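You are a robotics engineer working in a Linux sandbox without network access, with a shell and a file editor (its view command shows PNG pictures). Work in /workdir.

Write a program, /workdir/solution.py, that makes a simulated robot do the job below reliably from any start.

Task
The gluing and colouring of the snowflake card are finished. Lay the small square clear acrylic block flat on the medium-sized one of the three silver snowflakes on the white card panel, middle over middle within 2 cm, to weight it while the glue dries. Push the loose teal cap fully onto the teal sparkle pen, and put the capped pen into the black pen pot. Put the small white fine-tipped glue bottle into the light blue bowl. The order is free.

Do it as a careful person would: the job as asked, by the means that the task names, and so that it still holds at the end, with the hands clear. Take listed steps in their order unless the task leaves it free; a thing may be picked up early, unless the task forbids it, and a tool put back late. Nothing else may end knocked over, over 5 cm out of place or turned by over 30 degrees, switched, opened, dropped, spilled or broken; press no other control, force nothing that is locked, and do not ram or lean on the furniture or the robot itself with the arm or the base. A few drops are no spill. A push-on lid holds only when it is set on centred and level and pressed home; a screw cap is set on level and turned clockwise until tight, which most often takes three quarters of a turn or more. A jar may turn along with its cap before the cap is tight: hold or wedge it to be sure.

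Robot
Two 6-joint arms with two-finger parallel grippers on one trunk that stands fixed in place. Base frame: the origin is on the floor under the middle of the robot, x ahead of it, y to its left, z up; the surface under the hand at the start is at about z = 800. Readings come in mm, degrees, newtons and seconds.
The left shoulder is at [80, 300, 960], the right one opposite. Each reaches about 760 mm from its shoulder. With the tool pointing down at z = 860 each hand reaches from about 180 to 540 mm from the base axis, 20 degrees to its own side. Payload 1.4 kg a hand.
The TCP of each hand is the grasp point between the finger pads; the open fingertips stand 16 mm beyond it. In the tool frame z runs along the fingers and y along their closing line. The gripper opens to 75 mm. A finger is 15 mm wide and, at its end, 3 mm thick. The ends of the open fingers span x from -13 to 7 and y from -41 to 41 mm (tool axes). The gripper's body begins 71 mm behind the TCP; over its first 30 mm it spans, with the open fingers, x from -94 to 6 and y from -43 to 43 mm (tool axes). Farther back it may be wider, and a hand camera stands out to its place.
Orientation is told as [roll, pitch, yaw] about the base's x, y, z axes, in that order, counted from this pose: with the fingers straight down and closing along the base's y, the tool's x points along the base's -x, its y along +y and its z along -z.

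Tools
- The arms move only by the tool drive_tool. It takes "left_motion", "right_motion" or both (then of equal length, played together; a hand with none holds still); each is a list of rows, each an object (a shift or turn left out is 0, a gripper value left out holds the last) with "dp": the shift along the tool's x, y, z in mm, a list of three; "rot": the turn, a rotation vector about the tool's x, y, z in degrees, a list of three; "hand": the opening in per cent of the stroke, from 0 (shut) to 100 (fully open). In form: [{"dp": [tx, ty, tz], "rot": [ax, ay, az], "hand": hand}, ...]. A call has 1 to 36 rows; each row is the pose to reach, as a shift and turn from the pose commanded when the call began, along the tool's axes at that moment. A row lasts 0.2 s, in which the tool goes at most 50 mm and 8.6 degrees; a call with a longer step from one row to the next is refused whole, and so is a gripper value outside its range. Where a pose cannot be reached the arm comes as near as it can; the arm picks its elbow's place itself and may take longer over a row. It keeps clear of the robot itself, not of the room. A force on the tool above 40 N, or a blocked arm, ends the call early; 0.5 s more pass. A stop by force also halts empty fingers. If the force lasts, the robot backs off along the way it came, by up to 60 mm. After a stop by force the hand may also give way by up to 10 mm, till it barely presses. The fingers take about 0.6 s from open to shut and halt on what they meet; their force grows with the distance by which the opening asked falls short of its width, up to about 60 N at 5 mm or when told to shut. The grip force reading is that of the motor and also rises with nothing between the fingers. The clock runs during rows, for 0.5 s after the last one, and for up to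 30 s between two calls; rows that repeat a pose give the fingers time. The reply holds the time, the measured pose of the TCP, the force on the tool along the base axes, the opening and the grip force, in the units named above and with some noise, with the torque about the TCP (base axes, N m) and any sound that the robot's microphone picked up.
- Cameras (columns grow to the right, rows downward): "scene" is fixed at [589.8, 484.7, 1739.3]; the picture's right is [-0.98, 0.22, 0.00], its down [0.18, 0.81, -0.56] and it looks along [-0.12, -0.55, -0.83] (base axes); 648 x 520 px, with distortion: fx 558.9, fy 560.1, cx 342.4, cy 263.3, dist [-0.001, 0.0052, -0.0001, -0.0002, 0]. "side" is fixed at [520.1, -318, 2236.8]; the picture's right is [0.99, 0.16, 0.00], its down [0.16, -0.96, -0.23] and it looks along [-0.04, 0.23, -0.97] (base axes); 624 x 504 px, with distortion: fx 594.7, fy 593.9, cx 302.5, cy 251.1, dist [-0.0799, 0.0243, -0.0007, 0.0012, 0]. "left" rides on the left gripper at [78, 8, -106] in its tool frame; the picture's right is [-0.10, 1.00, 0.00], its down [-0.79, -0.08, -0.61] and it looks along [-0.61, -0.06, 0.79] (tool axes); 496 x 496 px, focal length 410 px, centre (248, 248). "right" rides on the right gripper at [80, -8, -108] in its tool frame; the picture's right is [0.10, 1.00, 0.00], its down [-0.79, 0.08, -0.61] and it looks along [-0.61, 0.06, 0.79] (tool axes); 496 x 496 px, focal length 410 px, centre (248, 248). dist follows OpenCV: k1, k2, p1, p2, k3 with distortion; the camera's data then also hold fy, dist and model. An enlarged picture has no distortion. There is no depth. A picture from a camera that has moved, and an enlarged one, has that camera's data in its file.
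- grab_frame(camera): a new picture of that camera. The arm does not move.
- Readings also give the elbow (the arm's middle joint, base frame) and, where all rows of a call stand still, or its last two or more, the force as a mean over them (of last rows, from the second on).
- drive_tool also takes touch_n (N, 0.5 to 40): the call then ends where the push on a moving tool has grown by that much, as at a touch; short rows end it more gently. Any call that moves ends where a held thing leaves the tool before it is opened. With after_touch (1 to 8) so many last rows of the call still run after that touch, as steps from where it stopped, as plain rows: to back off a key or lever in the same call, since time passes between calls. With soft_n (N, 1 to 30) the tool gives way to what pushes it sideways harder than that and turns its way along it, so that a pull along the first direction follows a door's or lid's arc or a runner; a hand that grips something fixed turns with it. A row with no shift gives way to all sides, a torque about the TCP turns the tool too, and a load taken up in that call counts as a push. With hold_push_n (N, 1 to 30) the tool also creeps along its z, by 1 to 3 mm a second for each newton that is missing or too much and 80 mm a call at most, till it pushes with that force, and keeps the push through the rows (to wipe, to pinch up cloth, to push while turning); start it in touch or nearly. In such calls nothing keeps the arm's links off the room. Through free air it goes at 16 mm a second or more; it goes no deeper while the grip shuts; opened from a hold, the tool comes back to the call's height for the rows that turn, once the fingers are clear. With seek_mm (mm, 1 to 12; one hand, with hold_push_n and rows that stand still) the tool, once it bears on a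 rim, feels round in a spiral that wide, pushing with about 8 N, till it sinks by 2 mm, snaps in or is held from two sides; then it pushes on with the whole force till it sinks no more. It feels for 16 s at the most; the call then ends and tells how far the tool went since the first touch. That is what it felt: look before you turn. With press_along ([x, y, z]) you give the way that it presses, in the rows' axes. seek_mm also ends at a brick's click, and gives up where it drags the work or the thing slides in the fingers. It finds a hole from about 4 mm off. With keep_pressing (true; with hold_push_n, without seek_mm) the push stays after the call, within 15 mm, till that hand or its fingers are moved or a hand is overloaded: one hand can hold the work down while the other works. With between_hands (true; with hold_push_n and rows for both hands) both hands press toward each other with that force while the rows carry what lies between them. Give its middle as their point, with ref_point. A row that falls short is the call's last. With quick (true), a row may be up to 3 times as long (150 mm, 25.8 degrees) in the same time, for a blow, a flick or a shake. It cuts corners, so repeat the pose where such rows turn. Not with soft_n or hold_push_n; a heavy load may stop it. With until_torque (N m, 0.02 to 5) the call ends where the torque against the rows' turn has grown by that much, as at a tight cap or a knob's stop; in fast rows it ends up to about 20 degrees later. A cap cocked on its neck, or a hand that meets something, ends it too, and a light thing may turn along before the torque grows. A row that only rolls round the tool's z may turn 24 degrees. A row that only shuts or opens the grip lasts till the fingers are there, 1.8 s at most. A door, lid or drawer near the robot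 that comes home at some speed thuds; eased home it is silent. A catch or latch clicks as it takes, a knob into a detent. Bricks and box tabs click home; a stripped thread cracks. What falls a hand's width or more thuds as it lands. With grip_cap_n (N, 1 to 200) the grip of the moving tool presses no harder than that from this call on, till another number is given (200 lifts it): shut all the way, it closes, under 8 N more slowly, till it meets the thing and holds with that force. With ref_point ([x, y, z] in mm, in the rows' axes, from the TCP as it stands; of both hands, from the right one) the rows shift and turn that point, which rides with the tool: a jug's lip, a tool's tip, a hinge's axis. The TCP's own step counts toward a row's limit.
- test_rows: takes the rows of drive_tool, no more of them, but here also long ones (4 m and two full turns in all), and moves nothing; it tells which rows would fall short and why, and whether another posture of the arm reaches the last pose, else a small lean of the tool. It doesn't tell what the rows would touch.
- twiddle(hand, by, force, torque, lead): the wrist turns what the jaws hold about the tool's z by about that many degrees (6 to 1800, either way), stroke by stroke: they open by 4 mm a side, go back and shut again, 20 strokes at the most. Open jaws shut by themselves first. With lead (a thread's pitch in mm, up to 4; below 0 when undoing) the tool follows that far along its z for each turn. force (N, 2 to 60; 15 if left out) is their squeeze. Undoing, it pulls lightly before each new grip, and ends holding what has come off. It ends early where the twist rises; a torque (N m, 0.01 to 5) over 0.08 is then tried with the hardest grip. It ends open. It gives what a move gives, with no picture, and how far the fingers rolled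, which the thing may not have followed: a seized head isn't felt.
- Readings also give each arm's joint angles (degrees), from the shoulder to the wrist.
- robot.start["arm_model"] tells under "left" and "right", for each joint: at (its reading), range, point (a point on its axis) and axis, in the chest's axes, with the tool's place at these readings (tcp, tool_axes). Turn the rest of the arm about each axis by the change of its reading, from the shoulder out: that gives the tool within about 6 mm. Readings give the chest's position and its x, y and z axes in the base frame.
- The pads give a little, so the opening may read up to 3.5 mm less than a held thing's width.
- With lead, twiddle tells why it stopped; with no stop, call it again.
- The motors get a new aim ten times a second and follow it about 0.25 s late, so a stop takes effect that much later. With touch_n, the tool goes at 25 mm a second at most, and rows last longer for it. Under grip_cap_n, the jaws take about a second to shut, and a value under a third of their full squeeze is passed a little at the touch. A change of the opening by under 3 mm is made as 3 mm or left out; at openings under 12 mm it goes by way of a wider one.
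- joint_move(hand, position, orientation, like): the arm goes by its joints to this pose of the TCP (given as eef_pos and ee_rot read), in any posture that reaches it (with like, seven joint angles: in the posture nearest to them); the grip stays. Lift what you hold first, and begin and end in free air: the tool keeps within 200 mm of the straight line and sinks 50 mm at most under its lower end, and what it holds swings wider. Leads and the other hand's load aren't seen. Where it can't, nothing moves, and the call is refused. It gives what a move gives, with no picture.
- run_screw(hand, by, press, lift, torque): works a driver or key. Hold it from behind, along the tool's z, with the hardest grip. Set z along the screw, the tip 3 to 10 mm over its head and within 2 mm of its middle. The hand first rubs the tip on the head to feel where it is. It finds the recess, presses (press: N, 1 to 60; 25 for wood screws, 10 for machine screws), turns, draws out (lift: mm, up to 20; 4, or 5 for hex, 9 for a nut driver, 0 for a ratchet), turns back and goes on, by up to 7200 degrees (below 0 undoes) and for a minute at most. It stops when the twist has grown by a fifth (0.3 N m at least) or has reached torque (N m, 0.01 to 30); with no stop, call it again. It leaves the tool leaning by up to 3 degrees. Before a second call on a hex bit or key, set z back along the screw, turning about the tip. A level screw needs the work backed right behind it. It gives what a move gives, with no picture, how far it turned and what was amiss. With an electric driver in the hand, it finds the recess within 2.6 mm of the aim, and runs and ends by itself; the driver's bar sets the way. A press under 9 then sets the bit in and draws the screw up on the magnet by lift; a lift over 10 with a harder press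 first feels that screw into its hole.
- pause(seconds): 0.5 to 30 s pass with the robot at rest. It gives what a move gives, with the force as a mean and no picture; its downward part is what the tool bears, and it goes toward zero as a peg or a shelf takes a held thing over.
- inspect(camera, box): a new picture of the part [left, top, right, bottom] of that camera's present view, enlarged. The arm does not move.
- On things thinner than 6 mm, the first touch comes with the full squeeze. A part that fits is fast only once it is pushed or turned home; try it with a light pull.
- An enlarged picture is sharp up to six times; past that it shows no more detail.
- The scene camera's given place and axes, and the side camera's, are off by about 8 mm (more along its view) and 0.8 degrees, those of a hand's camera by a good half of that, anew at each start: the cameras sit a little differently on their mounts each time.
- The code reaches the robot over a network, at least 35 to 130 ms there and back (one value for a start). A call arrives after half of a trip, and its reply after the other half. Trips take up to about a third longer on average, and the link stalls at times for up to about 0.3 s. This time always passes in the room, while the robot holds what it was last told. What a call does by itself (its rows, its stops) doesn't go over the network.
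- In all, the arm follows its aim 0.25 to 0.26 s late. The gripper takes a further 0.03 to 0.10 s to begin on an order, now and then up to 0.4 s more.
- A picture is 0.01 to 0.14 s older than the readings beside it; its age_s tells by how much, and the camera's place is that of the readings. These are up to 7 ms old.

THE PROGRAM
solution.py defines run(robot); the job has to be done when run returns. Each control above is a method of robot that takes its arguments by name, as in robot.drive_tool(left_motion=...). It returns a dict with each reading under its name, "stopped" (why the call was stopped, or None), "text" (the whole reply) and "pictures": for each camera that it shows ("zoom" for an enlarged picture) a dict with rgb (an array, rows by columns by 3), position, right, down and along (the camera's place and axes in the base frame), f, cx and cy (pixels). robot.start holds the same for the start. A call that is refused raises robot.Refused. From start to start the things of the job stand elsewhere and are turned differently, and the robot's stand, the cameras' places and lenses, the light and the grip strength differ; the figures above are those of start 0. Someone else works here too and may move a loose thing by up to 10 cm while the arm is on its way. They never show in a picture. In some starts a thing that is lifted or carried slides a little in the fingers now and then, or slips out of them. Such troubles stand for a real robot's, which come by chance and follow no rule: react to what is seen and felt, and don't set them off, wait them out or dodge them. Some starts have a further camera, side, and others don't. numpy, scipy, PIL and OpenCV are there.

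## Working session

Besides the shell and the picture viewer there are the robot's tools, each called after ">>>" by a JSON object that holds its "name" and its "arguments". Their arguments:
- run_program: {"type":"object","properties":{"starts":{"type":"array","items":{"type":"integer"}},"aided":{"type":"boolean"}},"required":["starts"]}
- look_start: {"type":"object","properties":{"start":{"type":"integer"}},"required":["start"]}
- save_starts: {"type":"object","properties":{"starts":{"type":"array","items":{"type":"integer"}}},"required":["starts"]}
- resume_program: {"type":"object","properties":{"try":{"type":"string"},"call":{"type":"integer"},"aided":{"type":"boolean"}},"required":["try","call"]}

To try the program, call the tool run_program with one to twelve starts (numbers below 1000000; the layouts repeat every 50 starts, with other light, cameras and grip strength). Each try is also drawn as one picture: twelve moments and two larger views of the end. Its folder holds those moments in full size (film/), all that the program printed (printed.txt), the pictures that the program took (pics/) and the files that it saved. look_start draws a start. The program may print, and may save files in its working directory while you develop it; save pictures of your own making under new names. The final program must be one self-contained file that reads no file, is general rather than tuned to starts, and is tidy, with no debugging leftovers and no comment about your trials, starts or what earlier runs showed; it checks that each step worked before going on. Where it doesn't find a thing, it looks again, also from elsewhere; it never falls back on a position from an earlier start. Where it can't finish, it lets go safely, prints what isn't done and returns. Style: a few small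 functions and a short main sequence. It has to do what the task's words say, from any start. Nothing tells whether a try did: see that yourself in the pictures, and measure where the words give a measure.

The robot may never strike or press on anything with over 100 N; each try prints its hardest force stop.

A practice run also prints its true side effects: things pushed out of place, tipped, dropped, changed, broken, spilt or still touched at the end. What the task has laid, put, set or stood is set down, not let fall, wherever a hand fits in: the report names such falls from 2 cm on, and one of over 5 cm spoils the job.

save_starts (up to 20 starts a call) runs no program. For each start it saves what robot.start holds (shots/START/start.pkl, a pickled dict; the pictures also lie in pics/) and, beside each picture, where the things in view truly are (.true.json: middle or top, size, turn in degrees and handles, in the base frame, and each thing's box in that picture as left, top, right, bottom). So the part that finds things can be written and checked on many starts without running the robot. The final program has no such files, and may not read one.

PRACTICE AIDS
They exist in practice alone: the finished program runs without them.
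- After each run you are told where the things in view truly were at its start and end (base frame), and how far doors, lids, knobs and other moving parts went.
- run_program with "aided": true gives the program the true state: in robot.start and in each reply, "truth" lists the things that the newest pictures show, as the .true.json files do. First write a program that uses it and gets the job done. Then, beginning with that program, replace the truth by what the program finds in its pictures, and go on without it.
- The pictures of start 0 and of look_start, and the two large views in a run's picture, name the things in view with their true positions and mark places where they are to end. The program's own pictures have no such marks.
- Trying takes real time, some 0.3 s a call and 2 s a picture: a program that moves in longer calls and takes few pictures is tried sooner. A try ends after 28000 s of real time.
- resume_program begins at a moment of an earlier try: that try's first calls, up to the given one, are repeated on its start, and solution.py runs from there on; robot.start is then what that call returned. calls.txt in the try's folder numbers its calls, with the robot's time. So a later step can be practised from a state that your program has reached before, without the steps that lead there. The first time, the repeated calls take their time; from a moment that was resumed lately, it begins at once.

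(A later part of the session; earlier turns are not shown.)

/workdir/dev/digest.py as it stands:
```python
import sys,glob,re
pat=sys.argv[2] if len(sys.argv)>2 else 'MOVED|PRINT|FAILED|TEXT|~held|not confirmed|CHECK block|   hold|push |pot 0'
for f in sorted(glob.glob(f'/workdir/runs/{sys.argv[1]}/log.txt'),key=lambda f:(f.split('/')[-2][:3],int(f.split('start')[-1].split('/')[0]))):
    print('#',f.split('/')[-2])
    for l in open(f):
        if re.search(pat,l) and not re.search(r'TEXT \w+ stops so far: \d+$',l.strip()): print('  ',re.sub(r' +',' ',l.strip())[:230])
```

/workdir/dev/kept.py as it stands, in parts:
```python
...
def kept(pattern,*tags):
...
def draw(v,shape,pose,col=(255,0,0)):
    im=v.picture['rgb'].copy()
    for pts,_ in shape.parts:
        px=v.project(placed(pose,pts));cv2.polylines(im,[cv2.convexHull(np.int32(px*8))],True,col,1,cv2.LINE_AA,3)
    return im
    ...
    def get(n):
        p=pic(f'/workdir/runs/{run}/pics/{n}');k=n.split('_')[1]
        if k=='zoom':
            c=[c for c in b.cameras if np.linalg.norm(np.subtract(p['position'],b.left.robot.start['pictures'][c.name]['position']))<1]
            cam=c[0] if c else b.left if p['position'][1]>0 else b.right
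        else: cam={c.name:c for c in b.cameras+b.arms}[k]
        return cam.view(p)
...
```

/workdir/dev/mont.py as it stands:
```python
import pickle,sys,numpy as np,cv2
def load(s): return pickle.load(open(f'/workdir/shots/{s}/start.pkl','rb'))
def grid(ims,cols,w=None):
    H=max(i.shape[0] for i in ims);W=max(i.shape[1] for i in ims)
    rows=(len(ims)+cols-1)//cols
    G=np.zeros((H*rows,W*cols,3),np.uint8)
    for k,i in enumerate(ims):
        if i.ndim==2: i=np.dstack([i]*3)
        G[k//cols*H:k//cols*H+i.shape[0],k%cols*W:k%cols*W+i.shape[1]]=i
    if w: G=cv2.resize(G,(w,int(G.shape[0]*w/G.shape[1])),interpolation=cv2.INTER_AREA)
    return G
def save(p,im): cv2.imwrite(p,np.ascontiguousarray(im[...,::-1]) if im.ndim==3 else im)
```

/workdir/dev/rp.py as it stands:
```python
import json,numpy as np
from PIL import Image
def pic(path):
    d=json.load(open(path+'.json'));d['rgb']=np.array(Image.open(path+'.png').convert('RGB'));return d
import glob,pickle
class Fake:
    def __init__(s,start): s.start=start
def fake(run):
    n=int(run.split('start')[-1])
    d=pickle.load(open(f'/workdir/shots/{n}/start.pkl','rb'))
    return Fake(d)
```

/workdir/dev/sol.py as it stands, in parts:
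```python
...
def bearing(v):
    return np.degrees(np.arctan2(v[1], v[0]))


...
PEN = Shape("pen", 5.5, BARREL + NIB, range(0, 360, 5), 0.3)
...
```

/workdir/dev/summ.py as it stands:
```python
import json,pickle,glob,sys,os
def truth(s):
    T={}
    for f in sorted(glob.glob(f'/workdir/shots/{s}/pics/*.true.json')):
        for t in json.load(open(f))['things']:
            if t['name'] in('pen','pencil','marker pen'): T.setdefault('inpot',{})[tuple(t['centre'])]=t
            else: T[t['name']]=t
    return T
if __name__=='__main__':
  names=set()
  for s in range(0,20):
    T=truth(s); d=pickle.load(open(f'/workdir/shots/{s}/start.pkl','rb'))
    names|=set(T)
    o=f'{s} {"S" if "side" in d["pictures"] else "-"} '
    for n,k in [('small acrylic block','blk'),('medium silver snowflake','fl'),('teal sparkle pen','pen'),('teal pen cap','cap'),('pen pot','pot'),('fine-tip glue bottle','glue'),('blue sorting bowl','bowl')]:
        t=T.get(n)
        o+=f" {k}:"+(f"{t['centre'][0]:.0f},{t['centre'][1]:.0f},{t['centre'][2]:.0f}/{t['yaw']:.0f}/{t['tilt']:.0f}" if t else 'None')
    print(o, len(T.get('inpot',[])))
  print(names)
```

>>> {"name": "run_program", "arguments": {"starts": [56,57,58,59,60,61,62,63,64,65,66,67], "aided": true}}

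```text
start 56: the program ran to its end; ended at 406 s after 292 calls; force stops 0; side effects: none; picture: runs/045_start56/film.png
truly, at the start (base frame, mm): small acrylic block middle [410.0, 17.0, 805.0], turned -105.0 degrees; medium silver snowflake middle [677.0, 53.0, 804.0], turned -88.0 degrees; teal sparkle pen middle [445.0, 149.0, 806.0], turned -90.0 degrees; pen pot middle [485.0, 399.0, 849.0], turned 38.0 degrees; fine-tip glue bottle middle [525.0, -70.0, 812.0], turned -90.0 degrees; blue sorting bowl middle [457.0, -246.0, 821.0], turned -7.0 degrees; pen middle [459.0, 410.0, 875.0], turned -26.0 degrees; marker pen middle [471.0, 391.0, 871.0], turned 144.0 degrees; pencil middle [490.0, 367.0, 889.0], turned 100.0 degrees; pencil middle [480.0, 431.0, 889.0], turned -81.0 degrees; pen middle [512.0, 389.0, 875.0], turned 158.0 degrees; silver sparkle pen middle [614.0, -318.0, 806.0], turned 95.0 degrees; pen middle [508.0, 415.0, 875.0], turned -140.0 degrees; teal pen cap middle [510.0, 180.0, 820.0], turned -90.0 degrees; silver pen cap middle [619.0, -374.0, 806.0], turned 95.0 degrees; gold sparkle pen middle [651.0, -322.0, 806.0], turned 98.0 degrees
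truly, at the end (base frame, mm): small acrylic block middle [677.0, 52.0, 809.0], turned -22.0 degrees; medium silver snowflake middle [677.0, 53.0, 804.0], turned -88.0 degrees; teal sparkle pen middle [489.0, 400.0, 873.0], turned 11.0 degrees; pen pot middle [485.0, 399.0, 849.0], turned 38.0 degrees; fine-tip glue bottle middle [461.0, -248.0, 828.0], turned -91.0 degrees; blue sorting bowl middle [457.0, -246.0, 821.0], turned -7.0 degrees; teal pen cap middle [489.0, 400.0, 929.0], turned -18.0 degrees; pen middle [459.0, 410.0, 875.0], turned -26.0 degrees; pencil middle [490.0, 367.0, 889.0], turned 100.0 degrees; pencil middle [480.0, 431.0, 889.0], turned -81.0 degrees; marker pen middle [471.0, 391.0, 871.0], turned 144.0 degrees; pen middle [512.0, 389.0, 875.0], turned 158.0 degrees; pen middle [508.0, 415.0, 875.0], turned -140.0 degrees; glue nozzle middle [499.0, -248.0, 840.0], turned -91.0 degrees; large acrylic block middle [605.0, 325.0, 806.0], turned -82.0 degrees; silver sparkle pen middle [614.0, -318.0, 806.0], turned 95.0 degrees

start 57: the program ran to its end; ended at 392 s after 280 calls; force stops 0; side effects: none; picture: runs/045_start57/film.png
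truly, at the start (base frame, mm): small acrylic block middle [555.0, 7.0, 805.0], turned -149.0 degrees; medium silver snowflake middle [727.0, 53.0, 804.0], turned -88.0 degrees; teal sparkle pen middle [495.0, 149.0, 806.0], turned -90.0 degrees; pen pot middle [447.0, 400.0, 849.0], turned 48.0 degrees; fine-tip glue bottle middle [575.0, -70.0, 812.0], turned -90.0 degrees; blue sorting bowl middle [410.0, -198.0, 821.0], turned 97.0 degrees; pen middle [420.0, 406.0, 875.0], turned -16.0 degrees; marker pen middle [434.0, 389.0, 871.0], turned 155.0 degrees; pencil middle [458.0, 370.0, 889.0], turned 110.0 degrees; pencil middle [437.0, 430.0, 889.0], turned -71.0 degrees; pen middle [475.0, 395.0, 875.0], turned 168.0 degrees; pen middle [466.0, 420.0, 875.0], turned -130.0 degrees; silver sparkle pen middle [664.0, -318.0, 806.0], turned 95.0 degrees; teal pen cap middle [560.0, 180.0, 820.0], turned -90.0 degrees; silver pen cap middle [669.0, -374.0, 806.0], turned 95.0 degrees; gold sparkle pen middle [701.0, -322.0, 806.0], turned 98.0 degrees
truly, at the end (base frame, mm): small acrylic block middle [722.0, 52.0, 809.0], turned 159.0 degrees; medium silver snowflake middle [727.0, 53.0, 804.0], turned -88.0 degrees; teal sparkle pen middle [451.0, 404.0, 873.0], turned 18.0 degrees; pen pot middle [447.0, 400.0, 849.0], turned 48.0 degrees; fine-tip glue bottle middle [414.0, -197.0, 828.0], turned -30.0 degrees; blue sorting bowl middle [410.0, -198.0, 821.0], turned 97.0 degrees; teal pen cap middle [451.0, 404.0, 929.0], turned -18.0 degrees; pen middle [420.0, 406.0, 875.0], turned -16.0 degrees; pencil middle [458.0, 370.0, 889.0], turned 110.0 degrees; pencil middle [437.0, 430.0, 889.0], turned -71.0 degrees; marker pen middle [434.0, 389.0,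 871.0], turned 155.0 degrees; pen middle [466.0, 420.0, 875.0], turned -130.0 degrees; pen middle [475.0, 395.0, 875.0], turned 168.0 degrees; glue nozzle middle [432.0, -164.0, 840.0], turned -30.0 degrees

start 58: the program ran to its end; ended at 443 s after 316 calls; force stops 0; side effects: none; picture: runs/045_start58/film.png
truly, at the start (base frame, mm): small acrylic block middle [530.0, -54.0, 805.0], turned -123.0 degrees; medium silver snowflake middle [677.0, -47.0, 804.0], turned -88.0 degrees; teal sparkle pen middle [445.0, 49.0, 806.0], turned -90.0 degrees; pen pot middle [365.0, 198.0, 849.0], turned 73.0 degrees; fine-tip glue bottle middle [525.0, -170.0, 812.0], turned -90.0 degrees; blue sorting bowl middle [456.0, -297.0, 821.0], turned 37.0 degrees; pen middle [374.0, 225.0, 875.0], turned -105.0 degrees; pen middle [393.0, 206.0, 875.0], turned -167.0 degrees; pencil middle [343.0, 221.0, 889.0], turned -46.0 degrees; pen middle [337.0, 192.0, 875.0], turned 9.0 degrees; marker pen middle [358.0, 183.0, 871.0], turned 180.0 degrees; pencil middle [387.0, 175.0, 889.0], turned 135.0 degrees; glue nozzle middle [565.0, -170.0, 812.0], turned -90.0 degrees; large acrylic block middle [605.0, 225.0, 806.0], turned -82.0 degrees; white background card middle [620.0, 350.0, 800.0], turned -94.0 degrees; silver sparkle pen middle [614.0, -418.0, 806.0], turned 95.0 degrees
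truly, at the end (base frame, mm): small acrylic block middle [675.0, -48.0, 809.0], turned -68.0 degrees; medium silver snowflake middle [677.0, -47.0, 804.0], turned -88.0 degrees; teal sparkle pen middle [371.0, 204.0, 873.0], turned -30.0 degrees; pen pot middle [365.0, 198.0, 849.0], turned 73.0 degrees; fine-tip glue bottle middle [457.0, -299.0, 828.0], turned -90.0 degrees; blue sorting bowl middle [456.0, -297.0, 821.0], turned 37.0 degrees; teal pen cap middle [371.0, 204.0, 929.0], turned -139.0 degrees; pencil middle [343.0, 221.0, 889.0], turned -46.0 degrees; pen middle [374.0, 225.0, 875.0], turned -105.0 degrees; pen middle [337.0, 192.0, 875.0], turned 9.0 degrees; pen middle [393.0, 206.0, 875.0], turned -167.0 degrees; pencil middle [387.0, 175.0, 889.0], turned 135.0 degrees; marker pen middle [358.0, 183.0, 871.0], turned 180.0 degrees; glue nozzle middle [495.0, -298.0, 840.0], turned -90.0 degrees; silver sparkle pen middle [614.0, -418.0, 806.0], turned 95.0 degrees; large acrylic block middle [605.0, 225.0, 806.0], turned -82.0 degrees

start 59: the program ran to its end; ended at 421 s after 299 calls; force stops 0; side effects: none; picture: runs/045_start59/film.png
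truly, at the start (base frame, mm): small acrylic block middle [426.0, -55.0, 805.0], turned 38.0 degrees; medium silver snowflake middle [577.0, -47.0, 804.0], turned -88.0 degrees; teal sparkle pen middle [345.0, 49.0, 806.0], turned -90.0 degrees; pen pot middle [328.0, 264.0, 849.0], turned 49.0 degrees; fine-tip glue bottle middle [425.0, -170.0, 812.0], turned -90.0 degrees; blue sorting bowl middle [406.0, -373.0, 821.0], turned -137.0 degrees; pen middle [347.0, 285.0, 875.0], turned -129.0 degrees; pen middle [356.0, 260.0, 875.0], turned 169.0 degrees; pencil middle [317.0, 294.0, 889.0], turned -70.0 degrees; pencil middle [339.0, 234.0, 889.0], turned 111.0 degrees; marker pen middle [316.0, 253.0, 871.0], turned 156.0 degrees; pen middle [300.0, 270.0, 875.0], turned -15.0 degrees; large acrylic block middle [505.0, 225.0, 806.0], turned -82.0 degrees; white background card middle [520.0, 350.0, 800.0], turned -94.0 degrees; glue nozzle middle [465.0, -170.0, 812.0], turned -90.0 degrees; silver sparkle pen middle [514.0, -418.0, 806.0], turned 95.0 degrees
truly, at the end (base frame, mm): small acrylic block middle [577.0, -48.0, 809.0], turned 26.0 degrees; medium silver snowflake middle [576.0, -47.0, 804.0], turned -88.0 degrees; teal sparkle pen middle [337.0, 266.0, 873.0], turned 9.0 degrees; pen pot middle [328.0, 264.0, 849.0], turned 49.0 degrees; fine-tip glue bottle middle [406.0, -374.0, 827.0], turned -60.0 degrees; blue sorting bowl middle [406.0, -373.0, 821.0], turned -137.0 degrees; teal pen cap middle [337.0, 266.0, 929.0], turned -37.0 degrees; pencil middle [317.0, 294.0, 889.0], turned -70.0 degrees; pen middle [300.0, 270.0, 875.0], turned -15.0 degrees; pen middle [347.0, 285.0, 875.0], turned -129.0 degrees; pencil middle [339.0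, 234.0, 889.0], turned 111.0 degrees; pen middle [356.0, 260.0, 875.0], turned 169.0 degrees; marker pen middle [316.0, 253.0, 871.0], turned 156.0 degrees; glue nozzle middle [439.0, -355.0, 839.0], turned -60.0 degrees; silver sparkle pen middle [514.0, -418.0, 806.0], turned 95.0 degrees; white background card middle [520.0, 350.0, 800.0], turned -94.0 degrees

start 60: the program ran to its end; ended at 471 s after 315 calls; force stops 0; side effects: none; picture: runs/045_start60/film.png
truly, at the start (base frame, mm): small acrylic block middle [565.0, -58.0, 805.0], turned 146.0 degrees; medium silver snowflake middle [727.0, 3.0, 804.0], turned -88.0 degrees; teal sparkle pen middle [495.0, 99.0, 806.0], turned -90.0 degrees; pen pot middle [525.0, 237.0, 849.0], turned 120.0 degrees; fine-tip glue bottle middle [575.0, -120.0, 812.0], turned -90.0 degrees; blue sorting bowl middle [470.0, -232.0, 821.0], turned 153.0 degrees; pencil middle [493.0, 237.0, 889.0], turned 1.0 degrees; pen middle [512.0, 262.0, 875.0], turned -58.0 degrees; pen middle [510.0, 213.0, 875.0], turned 56.0 degrees; pen middle [538.0, 262.0, 875.0], turned -120.0 degrees; marker pen middle [531.0, 222.0, 871.0], turned -134.0 degrees; pencil middle [557.0, 237.0, 889.0], turned -178.0 degrees; silver sparkle pen middle [664.0, -368.0, 806.0], turned 95.0 degrees; glue nozzle middle [615.0, -120.0, 812.0], turned -90.0 degrees; silver pen cap middle [669.0, -424.0, 806.0], turned 95.0 degrees; teal pen cap middle [560.0, 130.0, 820.0], turned -90.0 degrees
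truly, at the end (base frame, mm): small acrylic block middle [724.0, 2.0, 809.0], turned 156.0 degrees; medium silver snowflake middle [727.0, 3.0, 804.0], turned -88.0 degrees; teal sparkle pen middle [525.0, 243.0, 873.0], turned -26.0 degrees; pen pot middle [525.0, 237.0, 849.0], turned 120.0 degrees; fine-tip glue bottle middle [469.0, -232.0, 827.0], turned -91.0 degrees; blue sorting bowl middle [470.0, -232.0, 821.0], turned 153.0 degrees; teal pen cap middle [525.0, 243.0, 929.0], turned -143.0 degrees; pencil middle [493.0, 237.0, 889.0], turned 1.0 degrees; pen middle [512.0, 262.0, 875.0], turned -58.0 degrees; pen middle [510.0, 213.0, 875.0], turned 56.0 degrees; pen middle [538.0, 262.0, 875.0], turned -120.0 degrees; glue nozzle middle [507.0, -233.0, 838.0], turned -91.0 degrees; marker pen middle [531.0, 222.0, 871.0], turned -133.0 degrees; pencil middle [557.0, 237.0, 889.0], turned -178.0 degrees

start 61: the program ran to its end; ended at 494 s after 347 calls; force stops 0; side effects: none; picture: runs/045_start61/film.png
truly, at the start (base frame, mm): small acrylic block middle [492.0, 82.0, 805.0], turned -117.0 degrees; medium silver snowflake middle [727.0, 103.0, 804.0], turned -88.0 degrees; teal sparkle pen middle [495.0, 199.0, 806.0], turned -90.0 degrees; pen pot middle [424.0, 323.0, 849.0], turned -99.0 degrees; fine-tip glue bottle middle [575.0, -20.0, 812.0], turned -90.0 degrees; blue sorting bowl middle [455.0, -242.0, 821.0], turned 102.0 degrees; pencil middle [449.0, 303.0, 889.0], turned 142.0 degrees; pen middle [451.0, 332.0, 875.0], turned -163.0 degrees; pen middle [419.0, 295.0, 875.0], turned 83.0 degrees; marker pen middle [429.0, 339.0, 871.0], turned 7.0 degrees; pen middle [398.0, 312.0, 875.0], turned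 21.0 degrees; pencil middle [399.0, 343.0, 889.0], turned -37.0 degrees; teal pen cap middle [560.0, 230.0, 820.0], turned -90.0 degrees; large acrylic block middle [655.0, 375.0, 806.0], turned -82.0 degrees; white background card middle [670.0, 500.0, 800.0], turned -94.0 degrees; silver sparkle pen middle [664.0, -268.0, 806.0], turned 95.0 degrees
truly, at the end (base frame, mm): small acrylic block middle [712.0, 106.0, 809.0], turned -107.0 degrees; medium silver snowflake middle [727.0, 102.0, 804.0], turned -88.0 degrees; teal sparkle pen middle [423.0, 319.0, 873.0], turned 58.0 degrees; pen pot middle [424.0, 323.0, 849.0], turned -99.0 degrees; fine-tip glue bottle middle [455.0, -242.0, 827.0], turned -40.0 degrees; blue sorting bowl middle [455.0, -242.0, 821.0], turned 101.0 degrees; teal pen cap middle [423.0, 319.0, 929.0], turned -131.0 degrees; pencil middle [399.0, 343.0, 889.0], turned -37.0 degrees; pen middle [398.0, 312.0, 875.0], turned 21.0 degrees; pen middle [419.0, 295.0, 875.0], turned 83.0 degrees; pencil middle [449.0, 303.0, 889.0], turned 142.0 degrees; marker pen middle [429.0, 339.0, 871.0], turned 7.0 degrees; pen middle [451.0, 332.0, 875.0], turned -163.0 degrees; glue nozzle middle [479.0, -213.0, 839.0], turned -40.0 degrees

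start 62: the program ran to its end; ended at 500 s after 333 calls; force stops 0; side effects: none; picture: runs/045_start62/film.png
truly, at the start (base frame, mm): small acrylic block middle [423.0, -63.0, 805.0], turned -100.0 degrees; medium silver snowflake middle [627.0, 3.0, 804.0], turned -88.0 degrees; teal sparkle pen middle [395.0, 99.0, 806.0], turned -90.0 degrees; pen pot middle [350.0, 259.0, 849.0], turned 78.0 degrees; fine-tip glue bottle middle [475.0, -120.0, 812.0], turned -90.0 degrees; blue sorting bowl middle [442.0, -214.0, 821.0], turned 168.0 degrees; pen middle [377.0, 269.0, 875.0], turned -162.0 degrees; pen middle [357.0, 286.0, 875.0], turned -100.0 degrees; pencil middle [374.0, 238.0, 889.0], turned 140.0 degrees; pencil middle [326.0, 280.0, 889.0], turned -41.0 degrees; marker pen middle [345.0, 243.0, 871.0], turned -175.0 degrees; pen middle [323.0, 251.0, 875.0], turned 14.0 degrees; large acrylic block middle [555.0, 275.0, 806.0], turned -82.0 degrees; teal pen cap middle [460.0, 130.0, 820.0], turned -90.0 degrees; silver sparkle pen middle [564.0, -368.0, 806.0], turned 95.0 degrees; white background card middle [570.0, 400.0, 800.0], turned -94.0 degrees
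truly, at the end (base frame, mm): small acrylic block middle [627.0, 3.0, 809.0], turned -28.0 degrees; medium silver snowflake middle [627.0, 3.0, 804.0], turned -88.0 degrees; teal sparkle pen middle [359.0, 259.0, 873.0], turned -8.0 degrees; pen pot middle [350.0, 259.0, 849.0], turned 78.0 degrees; fine-tip glue bottle middle [443.0, -216.0, 828.0], turned -90.0 degrees; blue sorting bowl middle [442.0, -214.0, 821.0], turned 168.0 degrees; teal pen cap middle [359.0, 259.0, 929.0], turned -128.0 degrees; pencil middle [326.0, 280.0, 889.0], turned -41.0 degrees; pen middle [357.0, 286.0, 875.0], turned -100.0 degrees; pen middle [323.0, 251.0, 875.0], turned 14.0 degrees; pencil middle [374.0, 238.0, 889.0], turned 140.0 degrees; pen middle [377.0, 269.0, 875.0], turned -162.0 degrees; marker pen middle [345.0, 243.0, 871.0], turned -175.0 degrees; glue nozzle middle [481.0, -215.0, 840.0], turned -90.0 degrees; silver sparkle pen middle [564.0, -368.0, 806.0], turned 95.0 degrees; large acrylic block middle [555.0, 275.0, 806.0], turned -82.0 degrees

start 63: the program ran to its end; ended at 482 s after 330 calls; force stops 0; side effects: none; picture: runs/045_start63/film.png
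truly, at the start (base frame, mm): small acrylic block middle [413.0, 16.0, 805.0], turned 103.0 degrees; medium silver snowflake middle [677.0, 53.0, 804.0], turned -88.0 degrees; teal sparkle pen middle [445.0, 149.0, 806.0], turned -90.0 degrees; pen pot middle [465.0, 303.0, 849.0], turned -109.0 degrees; fine-tip glue bottle middle [525.0, -70.0, 812.0], turned -90.0 degrees; blue sorting bowl middle [375.0, -249.0, 821.0], turned -54.0 degrees; pen middle [437.0, 296.0, 875.0], turned 11.0 degrees; pencil middle [444.0, 327.0, 889.0], turned -47.0 degrees; pen middle [455.0, 277.0, 875.0], turned 73.0 degrees; marker pen middle [472.0, 318.0, 871.0], turned -3.0 degrees; pencil middle [486.0, 279.0, 889.0], turned 132.0 degrees; pen middle [493.0, 308.0, 875.0], turned -173.0 degrees; silver sparkle pen middle [614.0, -318.0, 806.0], turned 95.0 degrees; teal pen cap middle [510.0, 180.0, 820.0], turned -90.0 degrees; silver pen cap middle [619.0, -374.0, 806.0], turned 95.0 degrees; gold sparkle pen middle [651.0, -322.0, 806.0], turned 98.0 degrees
truly, at the end (base frame, mm): small acrylic block middle [678.0, 52.0, 809.0], turned 68.0 degrees; medium silver snowflake middle [677.0, 53.0, 804.0], turned -88.0 degrees; teal sparkle pen middle [464.0, 299.0, 873.0], turned 6.0 degrees; pen pot middle [465.0, 303.0, 849.0], turned -109.0 degrees; fine-tip glue bottle middle [374.0, -246.0, 828.0], turned -21.0 degrees; blue sorting bowl middle [375.0, -249.0, 821.0], turned -54.0 degrees; teal pen cap middle [464.0, 299.0, 929.0], turned -134.0 degrees; pencil middle [444.0, 327.0, 889.0], turned -47.0 degrees; pen middle [437.0, 296.0, 875.0], turned 11.0 degrees; pen middle [455.0, 277.0, 875.0], turned 73.0 degrees; pencil middle [486.0, 279.0, 889.0],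 turned 132.0 degrees; marker pen middle [472.0, 318.0, 871.0], turned -2.0 degrees; pen middle [493.0, 308.0, 875.0], turned -173.0 degrees; glue nozzle middle [386.0, -210.0, 840.0], turned -21.0 degrees; large acrylic block middle [605.0, 325.0, 806.0], turned -82.0 degrees; silver sparkle pen middle [614.0, -318.0, 806.0], turned 95.0 degrees
truly, parts that move: die press crank turns from 0 (shut) to 1440 (open) degrees: 0 at the start, 0 to 0 on the way, 0 at the end

start 64: the program ran to its end; ended at 566 s after 374 calls; force stops 0; side effects: none; picture: runs/045_start64/film.png
truly, at the start (base frame, mm): small acrylic block middle [517.0, 0.0, 805.0], turned -52.0 degrees; medium silver snowflake middle [677.0, -47.0, 804.0], turned -88.0 degrees; teal sparkle pen middle [445.0, 49.0, 806.0], turned -90.0 degrees; pen pot middle [403.0, 256.0, 849.0], turned -120.0 degrees; fine-tip glue bottle middle [525.0, -170.0, 812.0], turned -90.0 degrees; blue sorting bowl middle [484.0, -342.0, 821.0], turned 94.0 degrees; pen middle [431.0, 255.0, 875.0], turned 176.0 degrees; marker pen middle [413.0, 269.0, 871.0], turned -14.0 degrees; pencil middle [419.0, 228.0, 889.0], turned 121.0 degrees; pencil middle [387.0, 283.0, 889.0], turned -58.0 degrees; pen middle [388.0, 232.0, 875.0], turned 62.0 degrees; pen middle [374.0, 255.0, 875.0], turned 0.0 degrees; large acrylic block middle [605.0, 225.0, 806.0], turned -82.0 degrees; white background card middle [620.0, 350.0, 800.0], turned -94.0 degrees; glue nozzle middle [565.0, -170.0, 812.0], turned -90.0 degrees; teal pen cap middle [510.0, 80.0, 820.0], turned -90.0 degrees
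truly, at the end (base frame, mm): small acrylic block middle [677.0, -48.0, 809.0], turned -68.0 degrees; medium silver snowflake middle [677.0, -47.0, 804.0], turned -88.0 degrees; teal sparkle pen middle [405.0, 250.0, 873.0], turned -66.0 degrees; pen pot middle [403.0, 256.0, 849.0], turned -120.0 degrees; fine-tip glue bottle middle [483.0, -343.0, 827.0], turned -90.0 degrees; blue sorting bowl middle [484.0, -342.0, 821.0], turned 94.0 degrees; teal pen cap middle [405.0, 250.0, 929.0], turned -118.0 degrees; pencil middle [387.0, 283.0, 889.0], turned -58.0 degrees; pen middle [374.0, 255.0, 875.0], turned 0.0 degrees; pen middle [388.0, 232.0, 875.0], turned 62.0 degrees; pencil middle [419.0, 228.0, 889.0], turned 121.0 degrees; marker pen middle [413.0, 269.0, 871.0], turned -13.0 degrees; pen middle [431.0, 255.0, 875.0], turned 176.0 degrees; glue nozzle middle [521.0, -343.0, 839.0], turned -90.0 degrees; silver sparkle pen middle [614.0, -418.0, 806.0], turned 95.0 degrees; white background card middle [620.0, 350.0, 800.0], turned -94.0 degrees

start 65: the program ran to its end; ended at 425 s after 279 calls; force stops 0; side effects: none; picture: runs/045_start65/film.png
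truly, at the start (base frame, mm): small acrylic block middle [532.0, -19.0, 805.0], turned 152.0 degrees; medium silver snowflake middle [727.0, 3.0, 804.0], turned -88.0 degrees; teal sparkle pen middle [495.0, 99.0, 806.0], turned -90.0 degrees; pen pot middle [491.0, 377.0, 849.0], turned 125.0 degrees; fine-tip glue bottle middle [575.0, -120.0, 812.0], turned -90.0 degrees; blue sorting bowl middle [440.0, -333.0, 821.0], turned 72.0 degrees; pencil middle [459.0, 374.0, 889.0], turned 6.0 degrees; pen middle [479.0, 352.0, 875.0], turned 61.0 degrees; pen middle [475.0, 400.0, 875.0], turned -53.0 degrees; marker pen middle [499.0, 362.0, 871.0], turned -128.0 degrees; pen middle [502.0, 404.0, 875.0], turned -115.0 degrees; pencil middle [523.0, 381.0, 889.0], turned -173.0 degrees; silver sparkle pen middle [664.0, -368.0, 806.0], turned 95.0 degrees; glue nozzle middle [615.0, -120.0, 812.0], turned -90.0 degrees; silver pen cap middle [669.0, -424.0, 806.0], turned 95.0 degrees; teal pen cap middle [560.0, 130.0, 820.0], turned -90.0 degrees
truly, at the end (base frame, mm): small acrylic block middle [725.0, 2.0, 809.0], turned 157.0 degrees; medium silver snowflake middle [727.0, 2.0, 804.0], turned -88.0 degrees; teal sparkle pen middle [489.0, 378.0, 873.0], turned -32.0 degrees; pen pot middle [491.0, 377.0, 849.0], turned 125.0 degrees; fine-tip glue bottle middle [445.0, -332.0, 828.0], turned -60.0 degrees; blue sorting bowl middle [440.0, -333.0, 821.0], turned 71.0 degrees; teal pen cap middle [489.0, 378.0, 929.0], turned -56.0 degrees; pencil middle [459.0, 374.0, 889.0], turned 6.0 degrees; pen middle [479.0, 352.0, 875.0], turned 61.0 degrees; pen middle [475.0, 400.0, 875.0], turned -53.0 degrees; marker pen middle [499.0, 362.0, 871.0], turned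 -128.0 degrees; pen middle [502.0, 404.0, 875.0], turned -115.0 degrees; pencil middle [523.0, 381.0, 889.0], turned -173.0 degrees; glue nozzle middle [477.0, -313.0, 841.0], turned -60.0 degrees

start 66: the program ran to its end; ended at 399 s after 286 calls; force stops 0; side effects: none; picture: runs/045_start66/film.png
truly, at the start (base frame, mm): small acrylic block middle [526.0, -96.0, 805.0], turned 8.0 degrees; medium silver snowflake middle [677.0, -47.0, 804.0], turned -88.0 degrees; teal sparkle pen middle [445.0, 49.0, 806.0], turned -90.0 degrees; pen pot middle [374.0, 235.0, 849.0], turned -42.0 degrees; fine-tip glue bottle middle [525.0, -170.0, 812.0], turned -90.0 degrees; blue sorting bowl middle [485.0, -263.0, 821.0], turned -174.0 degrees; pencil middle [404.0, 245.0, 889.0], turned -161.0 degrees; pen middle [381.0, 262.0, 875.0], turned -106.0 degrees; pen middle [394.0, 215.0, 875.0], turned 140.0 degrees; marker pen middle [363.0, 248.0, 871.0], turned 64.0 degrees; large acrylic block middle [605.0, 225.0, 806.0], turned -82.0 degrees; white background card middle [620.0, 350.0, 800.0], turned -94.0 degrees; pen middle [369.0, 207.0, 875.0], turned 78.0 degrees; pencil middle [344.0, 225.0, 889.0], turned 20.0 degrees; glue nozzle middle [565.0, -170.0, 812.0], turned -90.0 degrees; teal pen cap middle [510.0, 80.0, 820.0], turned -90.0 degrees
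truly, at the end (base frame, mm): small acrylic block middle [678.0, -48.0, 809.0], turned 23.0 degrees; medium silver snowflake middle [677.0, -47.0, 804.0], turned -88.0 degrees; teal sparkle pen middle [383.0, 229.0, 873.0], turned -108.0 degrees; pen pot middle [374.0, 235.0, 849.0], turned -42.0 degrees; fine-tip glue bottle middle [486.0, -264.0, 828.0], turned -90.0 degrees; blue sorting bowl middle [485.0, -263.0, 821.0], turned -174.0 degrees; teal pen cap middle [383.0, 229.0, 929.0], turned -136.0 degrees; pencil middle [344.0, 225.0, 889.0], turned 20.0 degrees; pen middle [381.0, 262.0, 875.0], turned -106.0 degrees; pencil middle [404.0, 245.0, 889.0], turned -161.0 degrees; marker pen middle [363.0, 248.0, 871.0], turned 64.0 degrees; pen middle [369.0, 207.0, 875.0], turned 78.0 degrees; pen middle [394.0, 215.0, 875.0], turned 140.0 degrees; glue nozzle middle [524.0, -264.0, 840.0], turned -90.0 degrees; silver sparkle pen middle [614.0, -418.0, 806.0], turned 95.0 degrees; white background card middle [620.0, 350.0, 800.0], turned -94.0 degrees

start 67: the program ran to its end; ended at 400 s after 279 calls; force stops 0; side effects: none; picture: runs/045_start67/film.png
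truly, at the start (base frame, mm): small acrylic block middle [503.0, 108.0, 805.0], turned -76.0 degrees; medium silver snowflake middle [677.0, 53.0, 804.0], turned -88.0 degrees; teal sparkle pen middle [445.0, 149.0, 806.0], turned -90.0 degrees; pen pot middle [459.0, 315.0, 849.0], turned -40.0 degrees; fine-tip glue bottle middle [525.0, -70.0, 812.0], turned -90.0 degrees; blue sorting bowl middle [367.0, -214.0, 821.0], turned 139.0 degrees; pencil middle [429.0, 304.0, 889.0], turned 22.0 degrees; marker pen middle [448.0, 327.0, 871.0], turned 67.0 degrees; pen middle [455.0, 287.0, 875.0], turned 80.0 degrees; pen middle [465.0, 343.0, 875.0], turned -104.0 degrees; pen middle [480.0, 296.0, 875.0], turned 142.0 degrees; pencil middle [489.0, 326.0, 889.0], turned -159.0 degrees; silver sparkle pen middle [614.0, -318.0, 806.0], turned 95.0 degrees; silver pen cap middle [619.0, -374.0, 806.0], turned 95.0 degrees; teal pen cap middle [510.0, 180.0, 820.0], turned -90.0 degrees; gold sparkle pen middle [651.0, -322.0, 806.0], turned 98.0 degrees
truly, at the end (base frame, mm): small acrylic block middle [681.0, 50.0, 809.0], turned -112.0 degrees; medium silver snowflake middle [676.0, 53.0, 804.0], turned -88.0 degrees; teal sparkle pen middle [463.0, 312.0, 873.0], turned -43.0 degrees; pen pot middle [459.0, 315.0, 849.0], turned -40.0 degrees; fine-tip glue bottle middle [367.0, -210.0, 828.0], turned -13.0 degrees; blue sorting bowl middle [367.0, -214.0, 821.0], turned 138.0 degrees; teal pen cap middle [463.0, 312.0, 929.0], turned -175.0 degrees; pencil middle [429.0, 304.0, 889.0], turned 22.0 degrees; marker pen middle [448.0, 327.0, 871.0], turned 67.0 degrees; pen middle [455.0, 287.0, 875.0], turned 80.0 degrees; pen middle [465.0, 343.0,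 875.0], turned -104.0 degrees; pencil middle [489.0, 326.0, 889.0], turned -159.0 degrees; pen middle [480.0, 296.0, 875.0], turned 142.0 degrees; glue nozzle middle [374.0, -173.0, 841.0], turned -13.0 degrees; silver sparkle pen middle [614.0, -318.0, 806.0], turned 95.0 degrees; large acrylic block middle [605.0, 325.0, 806.0], turned -82.0 degrees
```

```bash
cd /workdir/dev; python3 digest.py '045_*' 'MOVED|PRINT|CRASH|TEXT|== set|~held|CHECK block|CHECK slid' | grep -v "joint 4 at its end" | cut -c1-220
```

```text
# 045_start56
   CHECK slid False 0.7 (array([ 3.1, -3.9, -2.6]), 0)
   CHECK block 0.45 seen [-0.1 -0.7 5. ] true [ 0. -1. 5.]
   406s PRINT Done.
# 045_start57
   CHECK slid False 0.68 (array([ 1.8, -4.1, -3.5]), 6)
   CHECK block 0.49 seen [-4.6 -0. 5. ] true [-5. -1. 5.]
   392s PRINT Done.
# 045_start58
   ~held teal sparkle pen right off in tool by [ 5.5 2.6 -7.3] scene 247.7
   384s PRINT Setback: the right hand misses the block.
   ~MOVED small acrylic block [530. -54. 805.] -> [486. -83. 805.] yaw -121.0 tilt 0 between 373s and 397s
   CHECK slid False 0.68 (array([ 1.7, 2.6, -3.9]), 0)
   CHECK block 0.56 seen [-2.1 0.8 5. ] true [-2. -1. 5.]
   443s PRINT Done.
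# 045_start59
   196s PRINT Setback: the bowl is no longer where it was seen.
   CHECK slid False 0.53 (array([ 0.2, 3.8, -0.5]), 1)
   CHECK block 0.34 seen [ 0.1 -0.3 5. ] true [ 1. -1. 5.]
   420s PRINT Done.
# 045_start60
   == set_down 243s [-15. -31. 109. 62. 80. -11.] [-14. -33. 108. 62. 82. -11.]
   243s PRINT Setback: the pen had to be moved first.
   CHECK slid False 0.68 (array([ 0.9, -2.8, 0.6]), 6)
   CHECK block 0.42 seen [-2.9 -0.8 5. ] true [-3. -1. 5.]
   470s PRINT Done.
# 045_start61
   == set_down 275s [-12. -26. 108. 65. 82. -12.] [-15. -32. 108. 62. 80. -11.]
   275s PRINT Setback: the pen had to be moved first.
   CHECK slid False 0.54 (array([ 3.3, -2.5, -4.1]), 9)
   CHECK block 0.45 seen [-14.1 3.6 5. ] true [-15. 4. 5.]
   494s PRINT Done.
# 045_start62
   == set_down 271s [-15. -32. 109. 62. 80. -11.] [-17. -31. 108. 62. 77. -11.]
   271s PRINT Setback: the pen had to be moved first.
   CHECK slid False 0.69 (array([ 3.1, -1.3, -2.7]), 0)
   CHECK block 0.63 seen [0.2 1.1 5. ] true [0. 0. 5.]
   500s PRINT Done.
# 045_start63
   CHECK slid False 0.79 (array([ 0.1, -1.5, -1.6]), 0)
   CHECK block 0.53 seen [ 0.9 -1.2 5. ] true [ 1. -1. 5.]
   481s PRINT Done.
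# 045_start64
   236s PRINT Setback: the right hand misses the pen.
   267s PRINT Setback: the pen is not seen in the left hand.
   ~held teal sparkle pen left off in tool by [-2.5 0.2 8.8] left 300.6
   301s PRINT Setback: the pen is not seen in the left hand.
   == set_down 341s [-18. -32. 107. 62. 76. -12.] [-15. -33. 109. 62. 80. -12.]
   ~held teal sparkle pen left off in tool by [-0.8 0.4 -0.5] left 366.7
   CHECK slid False 0.69 (array([ 0.5, 1.9, -1.1]), 0)
   CHECK block 0.49 seen [0.1 0. 5. ] true [ 0. -1. 5.]
   566s PRINT Done.
# 045_start65
   CHECK slid False 0.69 (array([ 1. , -3.8, -0.6]), 6)
   CHECK block 0.48 seen [-2.1 -1.2 5. ] true [-2. 0. 5.]
   425s PRINT Done.
# 045_start66
   CHECK slid False 0.69 (array([ 1.1, 0.4, -0.8]), 0)
   CHECK block 0.57 seen [1.6 0.1 5. ] true [ 1. -1. 5.]
   399s PRINT Done.
# 045_start67
   ~held fine-tip glue bottle right off in tool by [-10.4 0.5 4.8] right 176.5
   ~held teal sparkle pen right off in tool by [-2.3 4.8 7.1] scene 253.8
   ~held teal sparkle pen right off in tool by [ 1.8 -2. 3.5] right 292.7
   CHECK slid False 0.69 (array([-2.6, -0.4, 3. ]), 0)
   CHECK block 0.48 seen [ 4.2 -2.7 5. ] true [ 5. -3. 5.]
   400s PRINT Done.
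```

```bash
cd /workdir; grep -v "joint 4 at its end" runs/045_start64/log.txt | awk '/== put_glue/{p=1} p' | cut -c1-200 | head -50; echo; grep -v "joint 4 at its end" runs/045_start61/log.txt | tail -12 | cut -c1-200;  grep -v "joint 4 at its end" runs/045_start61/log.txt | grep -n "err\|fixed" | cut -c1-250
```

```text
== put_glue_in_bowl 189s [-15. -32. 108.  62.  80. -11.] [ -8.   8. 122.   7.  85.  -7.]
194s inspect scene bowl@[ 485.2 -343.2  841. ]/0:0.77 -> bowl@[ 484.2 -342.7  841. ]/0:0.66 cpu0.1
CHECK glue scene True 0.32 bowl 0.66
194s inspect scene bowl@[ 484.2 -342.7  841. ]/0:0.66 -> bowl@[ 484.2 -342.7  841. ]/0:0.66 cpu0.1
CHECK glue side True 0.47 bowl 0.66
194s inspect scene pen@[445.7  49.8 805.5]/90:0.58 -> pen@[445.7  49.8 805.5]/90:0.57 cpu0.5
194s best_grasp pen@[445.7  49.8 805.5]/90:0.57 -> left h180 p90 a-30 cpu0.1
  confirm pen 0.51 [-0.5  1.5  0. ]
  grip left 10.7 27.7 [443.7  81.9 815.4] [-2.2, 1.1, 0.3]
216s lift pen@[445.7  49.8 805.5]/90:0.57 left h180 p90 a-30 -> left cpu0.7
   hold pen [0.11, 0.03] [0. 0. 0. 0. 0. 0.]
  grip right 0.0 38.9 [ 389.6  -32.6 1040.3] [-2.7, -2.2, -3.3]
236s PRINT Setback: the right hand misses the pen.
   hold pen [0.1, 0.07] [0. 0. 0. 0. 0. 0.]
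267s PRINT Setback: the pen is not seen in the left hand.
   ~held teal sparkle pen left off in tool by [-2.5  0.2  8.8] left 300.6
   hold pen [0.08, 0.06] [0. 0. 0. 0. 0. 0.]
301s PRINT Setback: the pen is not seen in the left hand.
341s inspect scene pen@[396.7   9.4 805.5]/0:1.00 -> pen@[399.2   6.4 805.5]/90:0.55 cpu0.5
341s inspect scene pen@[399.2   6.3 805.5]/90:0.51 -> pen@[399.2   6.3 805.5]/90:0.57 cpu0.5
== set_down 341s [-18. -32. 107.  62.  76. -12.] [-15. -33. 109.  62.  80. -12.]
350s inspect scene pen@[399.2   6.3 805.5]/90:0.57 -> pen@[399.2   6.3 805.5]/90:0.57 cpu0.5
350s best_grasp pen@[399.2   6.3 805.5]/90:0.57 -> left h180 p90 a-20 cpu0.1
  confirm pen 0.57 [0.  0.5 0. ]
  grip left 10.7 28.8 [398.5  27.2 815.5] [-6.0, 5.7, 1.5]
   ~held teal sparkle pen left off in tool by [-0.8  0.4 -0.5] left 366.7
369s lift pen@[399.2   6.3 805.5]/90:0.57 left h180 p90 a-20 -> left cpu0.5
  grip right 10.4 55.8 [ 387.7  -33.1 1033.3] [1.7, 0.6, -0.2]
== pass_pen 410s [-18. -32. 107.  62.  76. -12.] [ 15.   2.  75.  60. 101.  11.]
410s inspect scene cap@[511.2  80.3 820. ]/0:0.45 -> cap@[511.2  80.3 820. ]/0:0.46 cpu0.0
410s best_grasp cap@[511.2  80.3 820. ]/0:0.46 -> left h-20 p61 a0 cpu0.3
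  confirm cap 0.62 [-4.  1.  0.]
  grip left 12.2 33.8 [502.6  82.4 840.5] [-2.3, 1.1, 1.1]
429s lift cap@[511.2  80.3 820. ]/0:0.46 left h-20 p61 a0 -> left cpu0.3
  creep 18 70/2.3 68/3.2 66/3.6 64/0.4 60/1.3 55/1.9 52/6.2 51/2.4 47/1.0 43/1.0 39/0.9 34/1.1 30/1.2 26/0.4 21/1.3 15/0.7 10/0.9 7/1.2 ang [3.5 0.4]
  push 15.0 ['stopped', 'text', 'time', 'chest position', 'chest axes', 'truth', 'pictures', 'arm_model', 'heard']
== cap_pen 489s [14. 35. 74. 64. 26. 79.] [-15. -34. 109.  62.  80. -12.]
497s inspect scene pen pot@[404.  255.5 898. ]/0:0.51 -> pen pot@[404.  255.5 898. ]/0:0.52 cpu0.1
  teal scene 0
  teal side 0
   hold pen [0.4, 0.59] [ 1.9 -1.4  2.2  0.   2.2 -1.5]
504s inspect scene pen pot@[404.  255.5 898. ]/0:0.52 -> pen pot@[404.  255.5 898. ]/0:0.52 cpu0.1
  pot 5 est butt [ -5.7  -8.2 135.8] true butt [ -1.8 -10.2 139.9] mid [ -3.  -9. 208.]
  pot 13 est butt [-0.8 -3.   9.5] true butt [ 4.5 -5.  12.6] mid [ 2. -5. 82.]
526s inspect scene pen pot@[404.  255.5 898. ]/0:0.52 -> pen pot@[404.  255.5 898. ]/0:0.50 cpu0.1
  teal scene 206
== put_pen_in_pot 526s [-18. -32. 107.  61.  76. -12.] [-15. -33. 109.  62.  80. -12.]
  flake [0. 0. 0.] 0.134
526s inspect scene block@[520.5  -4.7 805. ]/37:0.51 -> block@[520.5  -4.7 805. ]/38:0.52 cpu0.1
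526s best_grasp block@[520.5  -4.7 805. ]/38:0.52 -> right h0 p42 a0 cpu0.4

  flake [0. 0. 0.] 0.15
452s inspect scene block@[497.9  82.3 805. ]/63:0.51 -> block@[497.9  82.2 805. ]/63:0.54 cpu0.1
452s best_grasp block@[497.9  82.2 805. ]/63:0.54 -> left h270 p42 a-20 cpu0.1
  confirm block 0.41 [ 0.9 -1.6  0. ]
  grip left 47.0 26.0 [473.4  93.1 815.9] [-2.1, 1.1, 0.7]
473s lift block@[497.9  82.2 805. ]/63:0.54 left h270 p42 a-20 -> left cpu0.6
  flake [0. 0. 0.] 0.149
CHECK slid False 0.54 (array([ 3.3, -2.5, -4.1]), 9)
  flake [ 0. -2.  0.] 0.097
CHECK block 0.45 seen [-14.1   3.6   5. ] true [-15.   4.   5.]
== lay_block_on_flake 494s [-11. -26. 107.  65.  83. -11.] [-16. -32. 109.  62.  79. -11.]
494s PRINT Done.
17:  fixed ('scene', array([-2. , -4. , -9.2, -0.3,  1.1, -0.4])) ('side', array([-2.7, -0.6, -5.7,  0.1,  0.2,  0.4]))
```

```bash
cd /workdir/dev; cat > k45.py <<'E'
from kept import *
ims=[]
for run,tag,vs,T,name,pose in kept('045_start64','tri'):
    t=T.get('teal sparkle pen');print(name,pose[0],bearing(pose[1][:,0]),t and (t['centre'],t['yaw'],t['tilt']))
    if name=='pen' and len(ims)<8:
        for v in vs: ims.append(cv2.resize(draw(v,PEN,pose),(400,400),interpolation=cv2.INTER_AREA))
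save('/workdir/v/k45.png',grid(ims,4))
E
timeout 200 python3 k45.py
```

```text
pen [ 412.5    0.5 1030.6] 59.9715240285599 ([412.0, -5.0, 1025.0], -6.0, 79)
pen [ 413.8    0.8 1030. ] 59.96473653683162 ([415.0, -4.0, 1024.0], -1.0, 76)
pen [ 413.3    0.4 1030.6] 59.8736352409511 ([416.0, -4.0, 1023.0], 6.0, 72)
pen [ 393.1  249.  1072.4] 170.49484814181096 ([392.0, 248.0, 1077.0], -69.0, 5)
```

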